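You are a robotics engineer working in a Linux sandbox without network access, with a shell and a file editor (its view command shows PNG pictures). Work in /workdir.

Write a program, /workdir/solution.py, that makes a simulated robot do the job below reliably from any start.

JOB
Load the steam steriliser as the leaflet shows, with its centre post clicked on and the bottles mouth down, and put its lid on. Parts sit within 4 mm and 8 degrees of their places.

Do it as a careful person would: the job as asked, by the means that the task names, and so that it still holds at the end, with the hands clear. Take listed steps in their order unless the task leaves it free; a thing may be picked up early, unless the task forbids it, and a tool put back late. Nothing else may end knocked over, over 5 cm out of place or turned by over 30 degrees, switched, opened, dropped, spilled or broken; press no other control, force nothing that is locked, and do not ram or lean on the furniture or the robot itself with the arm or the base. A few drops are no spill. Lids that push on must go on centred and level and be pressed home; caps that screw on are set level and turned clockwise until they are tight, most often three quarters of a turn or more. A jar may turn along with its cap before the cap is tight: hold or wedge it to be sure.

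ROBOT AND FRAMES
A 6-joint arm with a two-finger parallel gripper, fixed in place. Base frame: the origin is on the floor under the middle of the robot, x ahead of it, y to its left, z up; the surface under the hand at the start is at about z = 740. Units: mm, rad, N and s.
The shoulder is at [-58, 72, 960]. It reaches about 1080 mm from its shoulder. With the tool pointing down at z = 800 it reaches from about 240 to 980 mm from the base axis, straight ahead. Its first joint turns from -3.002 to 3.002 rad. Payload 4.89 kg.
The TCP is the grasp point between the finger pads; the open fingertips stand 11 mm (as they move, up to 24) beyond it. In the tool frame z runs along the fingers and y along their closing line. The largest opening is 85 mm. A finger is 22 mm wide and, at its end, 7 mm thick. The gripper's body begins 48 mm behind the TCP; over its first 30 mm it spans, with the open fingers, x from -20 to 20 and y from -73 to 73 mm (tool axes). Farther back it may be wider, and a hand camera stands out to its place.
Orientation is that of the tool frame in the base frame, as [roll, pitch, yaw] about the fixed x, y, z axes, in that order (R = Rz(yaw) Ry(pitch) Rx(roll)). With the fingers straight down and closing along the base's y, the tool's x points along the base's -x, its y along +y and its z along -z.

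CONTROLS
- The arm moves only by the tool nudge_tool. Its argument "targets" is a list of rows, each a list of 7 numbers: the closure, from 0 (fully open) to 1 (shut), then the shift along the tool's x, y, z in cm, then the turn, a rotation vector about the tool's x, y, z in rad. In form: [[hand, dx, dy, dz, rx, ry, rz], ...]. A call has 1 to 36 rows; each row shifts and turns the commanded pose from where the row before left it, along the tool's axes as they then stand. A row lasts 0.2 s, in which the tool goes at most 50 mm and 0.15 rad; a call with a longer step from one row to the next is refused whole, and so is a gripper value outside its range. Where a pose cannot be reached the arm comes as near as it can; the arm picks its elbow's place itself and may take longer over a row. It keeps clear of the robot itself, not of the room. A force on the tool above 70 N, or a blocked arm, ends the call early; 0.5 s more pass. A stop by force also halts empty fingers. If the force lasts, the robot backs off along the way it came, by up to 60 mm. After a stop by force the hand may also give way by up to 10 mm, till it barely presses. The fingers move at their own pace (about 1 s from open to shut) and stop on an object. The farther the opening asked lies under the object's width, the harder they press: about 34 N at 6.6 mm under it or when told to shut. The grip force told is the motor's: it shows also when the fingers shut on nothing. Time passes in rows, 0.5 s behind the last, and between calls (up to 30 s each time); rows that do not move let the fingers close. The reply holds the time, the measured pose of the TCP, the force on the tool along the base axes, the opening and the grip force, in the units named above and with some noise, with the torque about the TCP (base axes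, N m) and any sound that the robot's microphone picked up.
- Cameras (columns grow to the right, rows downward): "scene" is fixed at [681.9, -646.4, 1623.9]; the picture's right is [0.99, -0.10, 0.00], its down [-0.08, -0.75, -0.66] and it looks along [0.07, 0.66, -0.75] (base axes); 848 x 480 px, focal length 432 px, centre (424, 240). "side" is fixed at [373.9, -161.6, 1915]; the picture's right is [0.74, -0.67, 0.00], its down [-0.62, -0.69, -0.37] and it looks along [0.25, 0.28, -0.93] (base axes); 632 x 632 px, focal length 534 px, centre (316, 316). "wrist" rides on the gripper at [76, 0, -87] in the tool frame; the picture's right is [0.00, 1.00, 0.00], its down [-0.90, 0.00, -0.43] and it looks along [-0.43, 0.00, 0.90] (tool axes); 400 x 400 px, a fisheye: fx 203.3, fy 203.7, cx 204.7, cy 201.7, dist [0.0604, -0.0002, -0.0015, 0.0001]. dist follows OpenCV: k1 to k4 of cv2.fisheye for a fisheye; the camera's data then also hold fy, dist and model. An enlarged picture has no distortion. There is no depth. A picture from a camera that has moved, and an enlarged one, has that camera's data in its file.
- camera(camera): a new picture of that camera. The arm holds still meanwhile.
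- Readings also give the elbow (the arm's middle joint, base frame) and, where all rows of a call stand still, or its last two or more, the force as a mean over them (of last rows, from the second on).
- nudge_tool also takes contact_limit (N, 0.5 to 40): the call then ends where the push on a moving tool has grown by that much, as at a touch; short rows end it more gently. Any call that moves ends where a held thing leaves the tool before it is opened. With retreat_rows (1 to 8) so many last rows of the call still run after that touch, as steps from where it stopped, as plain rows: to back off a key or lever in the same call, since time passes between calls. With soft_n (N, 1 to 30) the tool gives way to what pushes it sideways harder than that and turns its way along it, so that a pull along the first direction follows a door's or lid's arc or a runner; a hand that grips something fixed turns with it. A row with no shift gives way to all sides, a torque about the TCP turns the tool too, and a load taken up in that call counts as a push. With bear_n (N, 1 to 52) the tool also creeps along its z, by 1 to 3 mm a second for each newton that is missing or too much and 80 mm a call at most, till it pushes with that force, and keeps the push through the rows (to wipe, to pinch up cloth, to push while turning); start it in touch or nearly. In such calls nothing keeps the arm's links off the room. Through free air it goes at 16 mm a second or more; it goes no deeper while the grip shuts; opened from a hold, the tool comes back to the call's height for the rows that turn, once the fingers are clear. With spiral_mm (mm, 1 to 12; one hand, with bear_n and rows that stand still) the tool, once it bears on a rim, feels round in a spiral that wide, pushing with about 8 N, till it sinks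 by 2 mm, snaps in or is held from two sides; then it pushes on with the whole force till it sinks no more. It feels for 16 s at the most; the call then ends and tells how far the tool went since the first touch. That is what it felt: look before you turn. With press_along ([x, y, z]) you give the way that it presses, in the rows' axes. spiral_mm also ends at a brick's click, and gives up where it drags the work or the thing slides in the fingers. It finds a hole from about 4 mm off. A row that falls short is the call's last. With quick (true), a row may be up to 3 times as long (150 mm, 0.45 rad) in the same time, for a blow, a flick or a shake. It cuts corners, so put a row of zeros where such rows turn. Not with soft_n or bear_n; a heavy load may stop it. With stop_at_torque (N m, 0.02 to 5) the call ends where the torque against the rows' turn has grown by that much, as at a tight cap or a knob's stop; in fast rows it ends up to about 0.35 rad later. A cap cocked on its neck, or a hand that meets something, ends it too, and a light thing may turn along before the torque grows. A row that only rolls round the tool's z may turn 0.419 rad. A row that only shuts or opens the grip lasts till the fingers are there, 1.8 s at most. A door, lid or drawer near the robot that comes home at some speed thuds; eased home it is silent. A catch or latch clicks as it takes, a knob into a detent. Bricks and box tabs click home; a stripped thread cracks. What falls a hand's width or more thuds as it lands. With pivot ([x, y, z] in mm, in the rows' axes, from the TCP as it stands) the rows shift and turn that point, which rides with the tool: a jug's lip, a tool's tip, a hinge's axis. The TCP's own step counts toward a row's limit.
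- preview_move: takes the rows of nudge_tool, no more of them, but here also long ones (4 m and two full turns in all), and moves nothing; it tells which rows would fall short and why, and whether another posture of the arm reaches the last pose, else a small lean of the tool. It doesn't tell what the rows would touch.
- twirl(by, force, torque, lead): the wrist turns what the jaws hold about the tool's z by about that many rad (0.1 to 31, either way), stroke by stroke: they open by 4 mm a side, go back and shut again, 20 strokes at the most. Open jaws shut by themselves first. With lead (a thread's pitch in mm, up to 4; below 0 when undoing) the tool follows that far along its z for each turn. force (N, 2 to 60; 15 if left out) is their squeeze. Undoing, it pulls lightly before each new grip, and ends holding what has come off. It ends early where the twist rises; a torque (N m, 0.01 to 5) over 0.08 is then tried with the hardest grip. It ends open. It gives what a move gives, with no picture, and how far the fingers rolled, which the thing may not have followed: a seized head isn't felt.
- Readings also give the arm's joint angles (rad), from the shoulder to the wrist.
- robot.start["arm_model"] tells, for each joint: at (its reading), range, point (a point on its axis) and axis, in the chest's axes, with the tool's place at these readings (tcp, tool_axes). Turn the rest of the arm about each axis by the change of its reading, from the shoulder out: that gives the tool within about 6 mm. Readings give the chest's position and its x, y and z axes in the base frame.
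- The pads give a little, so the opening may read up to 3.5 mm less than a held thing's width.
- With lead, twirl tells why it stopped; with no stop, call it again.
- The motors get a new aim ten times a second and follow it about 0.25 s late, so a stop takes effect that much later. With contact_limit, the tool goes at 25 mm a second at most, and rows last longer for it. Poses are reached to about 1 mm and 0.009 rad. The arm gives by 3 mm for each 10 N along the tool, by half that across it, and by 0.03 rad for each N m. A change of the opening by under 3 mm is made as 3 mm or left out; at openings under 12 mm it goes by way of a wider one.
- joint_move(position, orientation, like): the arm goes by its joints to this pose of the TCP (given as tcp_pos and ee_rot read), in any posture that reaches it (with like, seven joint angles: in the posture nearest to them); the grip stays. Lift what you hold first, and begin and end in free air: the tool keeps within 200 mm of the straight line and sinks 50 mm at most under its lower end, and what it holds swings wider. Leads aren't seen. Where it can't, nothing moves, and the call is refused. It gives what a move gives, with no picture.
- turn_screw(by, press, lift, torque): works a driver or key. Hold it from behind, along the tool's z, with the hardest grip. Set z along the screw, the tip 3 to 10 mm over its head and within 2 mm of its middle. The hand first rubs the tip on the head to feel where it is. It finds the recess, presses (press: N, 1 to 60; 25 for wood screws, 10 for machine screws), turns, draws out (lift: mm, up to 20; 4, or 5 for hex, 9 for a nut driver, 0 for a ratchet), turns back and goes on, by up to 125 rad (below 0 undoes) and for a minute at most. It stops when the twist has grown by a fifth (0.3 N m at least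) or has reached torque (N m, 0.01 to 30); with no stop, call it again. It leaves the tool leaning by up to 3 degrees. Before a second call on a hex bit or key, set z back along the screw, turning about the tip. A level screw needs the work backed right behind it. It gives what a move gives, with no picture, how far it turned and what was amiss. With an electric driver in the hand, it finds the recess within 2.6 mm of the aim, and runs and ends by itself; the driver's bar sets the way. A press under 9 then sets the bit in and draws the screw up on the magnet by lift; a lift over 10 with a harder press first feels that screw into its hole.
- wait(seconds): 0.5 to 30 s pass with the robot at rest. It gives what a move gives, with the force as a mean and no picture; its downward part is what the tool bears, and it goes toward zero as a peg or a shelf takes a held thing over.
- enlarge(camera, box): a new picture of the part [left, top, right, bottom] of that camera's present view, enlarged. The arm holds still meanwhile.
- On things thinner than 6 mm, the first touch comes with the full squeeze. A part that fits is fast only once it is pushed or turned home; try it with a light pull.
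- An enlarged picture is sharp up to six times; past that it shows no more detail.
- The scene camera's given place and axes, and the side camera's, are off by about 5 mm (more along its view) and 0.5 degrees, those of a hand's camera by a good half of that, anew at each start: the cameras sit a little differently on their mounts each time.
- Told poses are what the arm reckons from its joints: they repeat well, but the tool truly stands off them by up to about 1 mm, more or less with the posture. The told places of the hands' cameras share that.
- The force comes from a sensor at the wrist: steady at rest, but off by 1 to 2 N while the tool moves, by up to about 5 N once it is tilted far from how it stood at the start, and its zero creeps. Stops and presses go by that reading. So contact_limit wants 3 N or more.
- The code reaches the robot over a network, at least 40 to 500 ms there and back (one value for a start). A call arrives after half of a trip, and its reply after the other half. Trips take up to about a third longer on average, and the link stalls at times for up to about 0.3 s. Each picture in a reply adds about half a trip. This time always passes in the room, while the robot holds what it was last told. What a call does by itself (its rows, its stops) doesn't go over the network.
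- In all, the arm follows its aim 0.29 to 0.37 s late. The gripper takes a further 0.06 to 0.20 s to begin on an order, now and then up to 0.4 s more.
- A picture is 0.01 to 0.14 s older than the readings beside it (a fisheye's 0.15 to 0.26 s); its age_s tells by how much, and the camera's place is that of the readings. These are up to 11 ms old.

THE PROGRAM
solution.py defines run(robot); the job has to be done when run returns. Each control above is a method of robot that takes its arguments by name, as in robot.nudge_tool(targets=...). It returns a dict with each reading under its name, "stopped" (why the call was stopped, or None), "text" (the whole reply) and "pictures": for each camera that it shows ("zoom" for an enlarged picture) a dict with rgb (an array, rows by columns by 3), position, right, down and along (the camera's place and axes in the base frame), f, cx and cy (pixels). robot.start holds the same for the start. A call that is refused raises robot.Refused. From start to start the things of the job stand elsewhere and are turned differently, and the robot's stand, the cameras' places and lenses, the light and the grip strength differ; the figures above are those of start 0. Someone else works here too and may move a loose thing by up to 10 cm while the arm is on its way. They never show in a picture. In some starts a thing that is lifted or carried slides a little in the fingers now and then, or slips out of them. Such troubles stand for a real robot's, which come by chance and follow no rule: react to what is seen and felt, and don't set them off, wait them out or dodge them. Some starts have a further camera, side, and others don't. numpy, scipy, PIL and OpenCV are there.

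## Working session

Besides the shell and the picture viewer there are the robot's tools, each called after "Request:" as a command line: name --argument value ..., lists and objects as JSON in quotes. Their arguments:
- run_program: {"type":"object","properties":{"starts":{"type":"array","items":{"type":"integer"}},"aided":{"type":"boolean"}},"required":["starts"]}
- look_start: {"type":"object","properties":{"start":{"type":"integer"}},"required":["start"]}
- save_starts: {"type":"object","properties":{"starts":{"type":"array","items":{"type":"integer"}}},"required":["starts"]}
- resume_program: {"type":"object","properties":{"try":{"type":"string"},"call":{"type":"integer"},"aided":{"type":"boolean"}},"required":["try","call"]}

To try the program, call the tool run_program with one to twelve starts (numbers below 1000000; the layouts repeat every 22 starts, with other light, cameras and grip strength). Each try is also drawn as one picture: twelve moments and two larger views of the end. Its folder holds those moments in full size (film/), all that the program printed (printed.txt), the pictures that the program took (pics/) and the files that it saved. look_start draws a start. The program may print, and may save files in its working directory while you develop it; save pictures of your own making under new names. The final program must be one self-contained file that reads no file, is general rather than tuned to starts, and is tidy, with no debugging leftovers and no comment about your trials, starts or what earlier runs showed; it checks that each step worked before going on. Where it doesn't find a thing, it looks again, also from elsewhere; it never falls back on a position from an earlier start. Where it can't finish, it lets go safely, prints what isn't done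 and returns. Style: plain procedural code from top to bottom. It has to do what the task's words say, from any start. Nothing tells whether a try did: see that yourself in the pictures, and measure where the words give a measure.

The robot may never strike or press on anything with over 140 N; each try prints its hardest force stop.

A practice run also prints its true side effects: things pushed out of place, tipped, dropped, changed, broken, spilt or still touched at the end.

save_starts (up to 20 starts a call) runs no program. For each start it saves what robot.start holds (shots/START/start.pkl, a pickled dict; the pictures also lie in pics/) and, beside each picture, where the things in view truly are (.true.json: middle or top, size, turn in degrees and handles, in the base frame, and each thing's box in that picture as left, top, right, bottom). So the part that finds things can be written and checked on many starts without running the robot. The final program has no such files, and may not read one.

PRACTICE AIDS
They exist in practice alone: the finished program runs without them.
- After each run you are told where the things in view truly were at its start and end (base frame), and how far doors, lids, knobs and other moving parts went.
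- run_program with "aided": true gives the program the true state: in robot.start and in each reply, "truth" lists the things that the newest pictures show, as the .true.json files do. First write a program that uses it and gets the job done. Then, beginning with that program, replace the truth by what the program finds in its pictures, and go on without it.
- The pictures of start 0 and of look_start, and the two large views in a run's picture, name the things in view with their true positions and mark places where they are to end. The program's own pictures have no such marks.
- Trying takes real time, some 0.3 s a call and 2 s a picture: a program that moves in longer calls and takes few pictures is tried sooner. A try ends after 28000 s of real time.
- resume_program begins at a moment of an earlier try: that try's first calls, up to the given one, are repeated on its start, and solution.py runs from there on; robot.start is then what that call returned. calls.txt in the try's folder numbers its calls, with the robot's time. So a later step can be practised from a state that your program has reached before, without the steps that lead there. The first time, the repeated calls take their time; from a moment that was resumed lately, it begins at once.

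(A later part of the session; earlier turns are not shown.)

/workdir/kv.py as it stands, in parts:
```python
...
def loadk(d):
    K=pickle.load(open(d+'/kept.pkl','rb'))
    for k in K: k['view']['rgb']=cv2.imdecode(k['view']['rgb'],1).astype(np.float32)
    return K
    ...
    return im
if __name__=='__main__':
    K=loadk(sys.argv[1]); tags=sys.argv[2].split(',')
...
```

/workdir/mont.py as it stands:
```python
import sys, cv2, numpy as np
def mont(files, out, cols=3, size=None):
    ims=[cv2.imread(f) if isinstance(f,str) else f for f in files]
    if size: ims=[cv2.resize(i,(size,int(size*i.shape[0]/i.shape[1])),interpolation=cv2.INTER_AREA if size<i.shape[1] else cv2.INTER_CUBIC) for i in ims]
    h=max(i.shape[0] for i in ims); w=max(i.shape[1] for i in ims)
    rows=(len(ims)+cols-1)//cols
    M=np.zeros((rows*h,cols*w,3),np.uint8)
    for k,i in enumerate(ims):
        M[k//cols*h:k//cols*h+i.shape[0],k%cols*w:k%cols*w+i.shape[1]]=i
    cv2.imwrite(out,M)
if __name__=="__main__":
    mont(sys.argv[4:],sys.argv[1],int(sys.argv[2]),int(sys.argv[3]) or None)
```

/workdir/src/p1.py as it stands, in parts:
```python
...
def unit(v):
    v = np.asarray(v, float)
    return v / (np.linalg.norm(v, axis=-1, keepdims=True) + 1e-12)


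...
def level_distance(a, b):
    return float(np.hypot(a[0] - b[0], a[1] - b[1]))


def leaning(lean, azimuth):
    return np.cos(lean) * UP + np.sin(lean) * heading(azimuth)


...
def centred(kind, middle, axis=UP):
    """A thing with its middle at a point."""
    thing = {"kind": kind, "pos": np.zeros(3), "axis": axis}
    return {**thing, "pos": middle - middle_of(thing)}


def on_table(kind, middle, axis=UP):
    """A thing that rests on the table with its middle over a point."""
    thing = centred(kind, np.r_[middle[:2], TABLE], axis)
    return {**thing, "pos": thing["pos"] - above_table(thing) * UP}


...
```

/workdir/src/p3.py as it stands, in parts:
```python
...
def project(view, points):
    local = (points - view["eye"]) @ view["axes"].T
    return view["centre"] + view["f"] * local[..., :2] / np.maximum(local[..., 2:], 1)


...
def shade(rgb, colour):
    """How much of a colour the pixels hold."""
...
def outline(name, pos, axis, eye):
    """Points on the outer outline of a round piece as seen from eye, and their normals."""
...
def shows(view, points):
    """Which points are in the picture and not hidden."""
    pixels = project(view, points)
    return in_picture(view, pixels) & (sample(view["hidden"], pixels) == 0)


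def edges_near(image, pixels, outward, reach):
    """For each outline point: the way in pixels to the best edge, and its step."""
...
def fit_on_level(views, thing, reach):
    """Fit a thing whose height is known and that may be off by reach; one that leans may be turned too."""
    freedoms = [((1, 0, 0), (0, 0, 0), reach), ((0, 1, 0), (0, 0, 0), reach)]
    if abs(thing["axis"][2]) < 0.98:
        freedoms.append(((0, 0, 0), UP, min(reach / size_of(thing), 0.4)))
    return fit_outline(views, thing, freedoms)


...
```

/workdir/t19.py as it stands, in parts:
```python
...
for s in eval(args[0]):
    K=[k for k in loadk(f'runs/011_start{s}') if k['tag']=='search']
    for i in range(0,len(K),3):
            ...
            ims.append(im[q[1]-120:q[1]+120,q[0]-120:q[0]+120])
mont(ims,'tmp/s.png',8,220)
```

View /workdir/tmp/s.png

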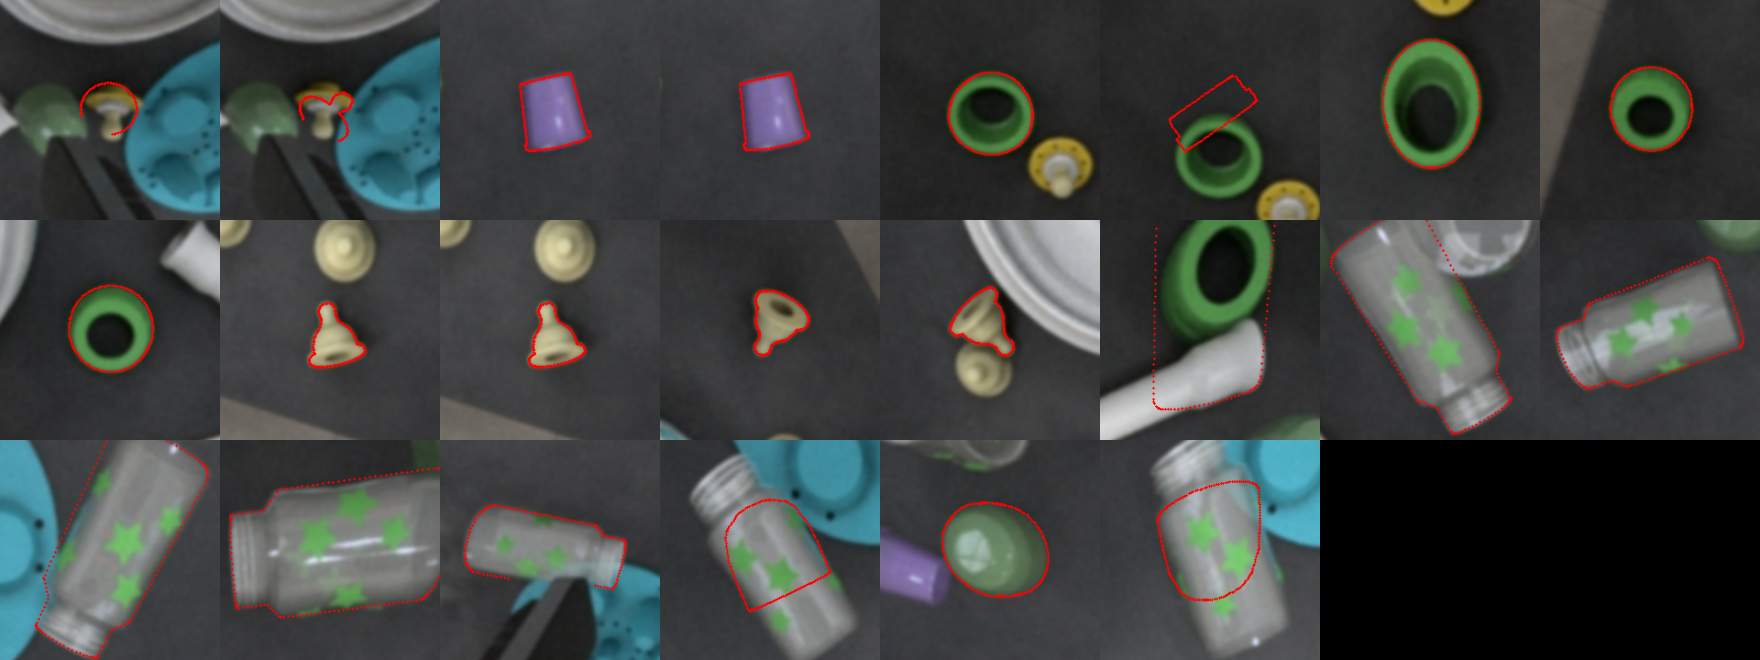

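```bash
cd /workdir && cp tmp/s.png tmp/s0.png; sed -i "s#'tmp/s.png',8,220#'tmp/s2.png',10,180#" t19.py; python3 t19.py "[12,15]" | cut -c1-125
```

```text
12 soother 3 0.1s
   p-c [ 0.  6. -3.] lean 120 h 0.0 sup 0.89 seen 1.00 [1, 1, 1] None 2s
   p-c [-24.  22.  21.] lean 120 h 0.0 sup 0.35 seen 1.00 [1, 1, 1] None 7s
12 soother 2 0.1s
   p-c [ -1. -10.   9.] lean 120 h 0.0 sup 0.92 seen 1.00 [1, 1, 1] None 1s
   p-c [27. 11. -3.] lean 120 h 0.0 sup 0.78 seen 1.00 [1, 1, 1] None 6s
12 cup 3 0.1s
   p-c [ 1.  0. -6.] lean 0 h 0.0 sup 0.96 seen 1.00 [1, 1, 1] None 1s
   p-c [-13. -28.  18.] lean 0 h 0.0 sup 0.97 seen 1.00 [1, 1, 1] None 1s
12 ring 2 0.2s
   p-c [-3.  0.  2.] lean 0 h 0.0 sup 0.91 seen 1.00 [1, 1, 1] (array([ 1., -0.,  0.]), 0) 1s
   p-c [  6.   4. 194.] lean 180 h 0.0 sup 0.12 seen 1.00 [0, 0, 0] (array([-78., -31.,   0.]), 0) 4s
12 ring 4 0.2s
   p-c [-1. -4.  2.] lean 0 h 0.0 sup 0.95 seen 1.00 [1, 1, 1] (array([ 1., -0.,  0.]), 0) 1s
   p-c [2. 1. 2.] lean 0 h 0.0 sup 0.93 seen 1.00 [1, 1, 1] (array([ 1., -0.,  0.]), 0) 1s
12 ring 4 0.1s
   p-c [ 3. -2.  2.] lean 0 h 0.0 sup 0.91 seen 1.00 [1, 1, 1] (array([ 1., -0.,  0.]), 0) 1s
   p-c [-11.   1.   2.] lean 0 h 0.0 sup 0.89 seen 1.00 [1, 1, 1] (array([ 0., -1.,  0.]), 0) 1s
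12 teat 3 0.1s
   p-c [-21.   8.   1.] lean 113 h 0.0 sup 0.37 seen 0.80 [1, 0] (array([  62., -119.,   -7.]), 0) 4s
   p-c [10. -5. 13.] lean 113 h 0.0 sup 0.25 seen 0.37 [1, 0] (array([-297.,  224.,   -7.]), 0) 3s
12 teat 0 0.1s
12 teat 4 0.1s
   p-c [ 9. -7.  1.] lean 113 h 0.0 sup 0.97 seen 1.00 [1, 1, 1] (array([ 1., -1.,  0.]), 113) 1s
   p-c [-1. -6.  0.] lean 122 h -0.7 sup 0.68 seen 1.00 [0, 0, 0] (array([214., 229.,   1.]), 113) 6s
12 bottle 4 0.1s
   p-c [ -9.   4. -41.] lean 180 h 0.0 sup 0.43 seen 0.73 [0] (array([ 138., -169.,   -0.]), 180) 4s
   p-c [-17.  16.  33.] lean 90 h 0.0 sup 0.32 seen 1.00 [0, 0, 0] (array([ 125., -146.,  -26.]), 180) 4s
12 bottle 4 0.1s
   p-c [ 6. -2.  9.] lean 90 h 0.0 sup 0.64 seen 1.00 [1, 1, 1] (array([0., 0., 1.]), 90) 4s
   p-c [ -3.  10. -15.] lean 90 h 0.0 sup 0.32 seen 1.00 [1, 1, 1] (array([-37.,   3., -26.]), 180) 4s
12 bottle 4 0.1s
   p-c [ 8.  9. 33.] lean 90 h 0.0 sup 0.77 seen 0.83 [1, 1, 1] (array([1., 0., 1.]), 90) 3s
   p-c [-0. -7. -3.] lean 90 h 0.0 sup 0.64 seen 1.00 [1, 1, 1] (array([0., 0., 1.]), 90) 3s
12 cover 0 0.1s
12 cover 3 0.1s
   p-c [-3.  4. -3.] lean 91 h 0.0 sup 0.93 seen 1.00 [1, 1, 1] (array([ 1., -0.,  1.]), 90) 2s
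   p-c [ 12. -24. -15.] lean 91 h 0.0 sup 0.26 seen 1.00 [1, 1, 1] (array([ -0., -14.,   1.]), 90) 6s
15 soother 1 0.1s
   p-c [ -1. -11.  -3.] lean 120 h 0.0 sup 0.76 seen 1.00 [1, 1, 1] None 6s
15 soother 4 0.1s
   p-c [  0. -10.  11.] lean 117 h -1.0 sup 0.88 seen 1.00 [1, 1, 1] None 6s
   p-c [ 11.   4. 249.] lean 120 h 0.0 sup 0.27 seen 1.00 [0, 0, 0] None 3s
15 ring 2 0.1s
   p-c [ 0. -3.  2.] lean 0 h 0.0 sup 0.86 seen 1.00 [1, 1, 1] (array([-0., -1.,  0.]), 0) 1s
   p-c [-22.  -0.  11.] lean 104 h 0.0 sup 0.30 seen 1.00 [1, 1, 0] (array([-20.,  -3.,  15.]), 0) 4s
15 ring 2 0.1s
   p-c [-2. -2.  2.] lean 0 h 0.0 sup 0.85 seen 1.00 [1, 1, 1] (array([ 0., -1.,  0.]), 0) 3s
   p-c [-2. 15.  2.] lean 103 h 224.5 sup 0.38 seen 1.00 [0] (array([-105.,  -17.,  240.]), 0) 2s
15 ring 4 0.1s
   p-c [-2. -2.  2.] lean 0 h 0.0 sup 0.90 seen 1.00 [1, 1, 1] (array([-0., -0.,  0.]), 0) 1s
   p-c [-13.   1.   2.] lean 0 h 0.0 sup 0.93 seen 1.00 [1, 1, 1] (array([ 0., -2.,  0.]), 0) 1s
15 teat 2 0.1s
   p-c [-0. -2. -6.] lean 0 h 0.0 sup 0.85 seen 1.00 [1, 1, 1] (array([ 0., -0., -0.]), 0) 1s
   p-c [20. 19. 18.] lean 0 h 0.0 sup 0.87 seen 1.00 [1, 1, 1] (array([ 0.,  0., -0.]), 0) 1s
15 teat 4 0.1s
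   p-c [ 4.  1. -6.] lean 0 h 0.0 sup 0.81 seen 1.00 [1, 1] (array([ 2.,  1., -0.]), 0) 4s
   p-c [-1.  9.  1.] lean 113 h 0.0 sup 0.91 seen 1.00 [1, 1, 1] (array([ 0., -1.,  0.]), 113) 1s
15 teat 4 0.1s
   p-c [-3.  0. -6.] lean 0 h 0.0 sup 0.99 seen 1.00 [1, 1, 1] (array([ 1., -0., -0.]), 0) 1s
   p-c [-6.  4.  1.] lean 113 h 0.0 sup 0.90 seen 1.00 [1, 1, 1] (array([1., 0., 0.]), 113) 1s
15 bottle 4 0.1s
   p-c [-4. -5.  9.] lean 90 h 0.0 sup 0.52 seen 1.00 [1, 1, 1] (array([ 2., -0.,  1.]), 90) 3s
   p-c [  5. -13. -15.] lean 90 h 0.0 sup 0.34 seen 1.00 [1, 1, 1] (array([-15., -35.,   1.]), 90) 3s
15 bottle 4 0.1s
   p-c [-4. -0.  9.] lean 90 h 0.0 sup 0.57 seen 1.00 [1, 1, 1] (array([3., 1., 1.]), 90) 3s
   p-c [ 9. -0. -3.] lean 90 h 0.0 sup 0.69 seen 1.00 [1, 1, 1] (array([-0., -2.,  1.]), 90) 3s
15 bottle 4 0.1s
   p-c [-3. -3.  9.] lean 90 h 0.0 sup 0.53 seen 1.00 [1, 1, 1] (array([ 3., -0.,  1.]), 90) 3s
   p-c [-18.   8.   9.] lean 90 h 0.0 sup 0.63 seen 1.00 [1, 1, 1] (array([ 1., -2.,  1.]), 90) 4s
15 cover 4 0.1s
   p-c [ -1.  -4. -14.] lean 114 h 0.0 sup 0.88 seen 1.00 [1, 1, 1] (array([ 1., -1.,  1.]), 114) 2s
   p-c [-24.  18.  10.] lean 114 h 0.0 sup 0.28 seen 1.00 [1, 1, 1] (array([-18., -16.,   1.]), 114) 5s
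15 cover 4 0.1s
   p-c [ -5.  -6. -14.] lean 114 h 0.0 sup 0.87 seen 1.00 [1, 1, 1] (array([ 0., -0.,  1.]), 114) 2s
   p-c [ 9. -1. -3.] lean 91 h 0.0 sup 0.32 seen 1.00 [1, 1, 1] (array([ 60., -24.,   3.]), 0) 5s
```

```bash
cd /workdir && cat > t20.py <<'E'
import sys,glob,time
sys.argv=['x']
exec(open('kv.py').read().split("if __name__")[0])
S=[]
for s in (11,12,15):
    K=[k for k in loadk(f'runs/011_start{s}') if k['tag']=='search']
    for i in range(0,len(K),3):
        if K[i]['step'][0]!='bottle': continue
        V=[k['view'] for k in K[i:i+3]]
        T={tuple(x['centre']):x for k in K[i:i+3] for x in k['truth'] or [] if x['name'].endswith('bottle') and x['tilt']==90}
        for c in T:
            if level_distance(c,K[i]['step'][1])>170: continue
            f=max((fit_on_level(V,on_table('bottle',np.array(c),leaning(np.pi/2,a)),10) for a in np.arange(10)*0.628),key=lambda f:f['support'])
            if f['support']>0.5: S.append((V,f,np.array(c)))
print(len(S))
rows=[]
for V,f,c in S:
    f=centred('bottle',np.r_[c[:2],766.6],f['axis'])
    for v in V:
        P,N=outline('bottle',f['pos'],f['axis'],v['eye']); m=shows(v,P)
        if m.sum()<20: continue
        P,N=P[m],N[m]; px=project(v,P); o=project(v,P+N)-px; sc=np.linalg.norm(o,axis=1)
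        off,st=edges_near(shade(v['rgb'],'white'),px,unit(o),4)
        rows.append(np.c_[(P-f['pos'])@f['axis'],N@f['axis'],off/sc,st])
R=np.concatenate(rows)
for z in range(0,106,6):
    m=(R[:,0]>=z)&(R[:,0]<z+6)&(np.abs(R[:,1])<0.75)
    print(z,m.sum(),np.percentile(R[m,2],(25,50,75)).round(1),np.median(R[m,3]).round())
for sg in(-1,1):
    m=R[:,1]*sg>0.8; print('end',sg,np.percentile(R[m,2],(25,50,75)).round(1),np.median(R[m,3]).round())
E
python3 t20.py
```

```text
8
0 116 [-2.6 -1.2  0.7] 30.0
6 144 [-2.5 -1.5  0.3] 29.0
12 118 [-3.1 -1.7 -0.1] 22.0
18 138 [-1.7 -0.6  0.5] 21.0
24 258 [-3.2 -2.  -0.2] 19.0
30 96 [-3.2 -2.3 -1. ] 22.0
36 144 [-3.5 -2.5 -1.3] 22.0
42 96 [-3.6 -2.3 -1.4] 24.0
48 95 [-3.8 -2.7 -1.8] 23.0
54 94 [-3.3 -2.4 -1.3] 22.0
60 141 [-3.1 -2.2 -1.1] 24.0
66 94 [-3.  -2.3 -1.1] 23.0
72 94 [-2.9 -2.  -0.6] 23.0
78 141 [-2.8 -1.9 -0.5] 24.0
84 94 [-2.7 -1.9 -0.3] 24.0
90 94 [-3.  -1.9 -0.5] 22.0
96 141 [-3.  -2.  -0.3] 20.0
102 324 [-2.7 -1.4  0.2] 21.0
end -1 [-0.2  0.4  1.2] 66.0
end 1 [-2.3 -1.  -0.1] 29.0
```

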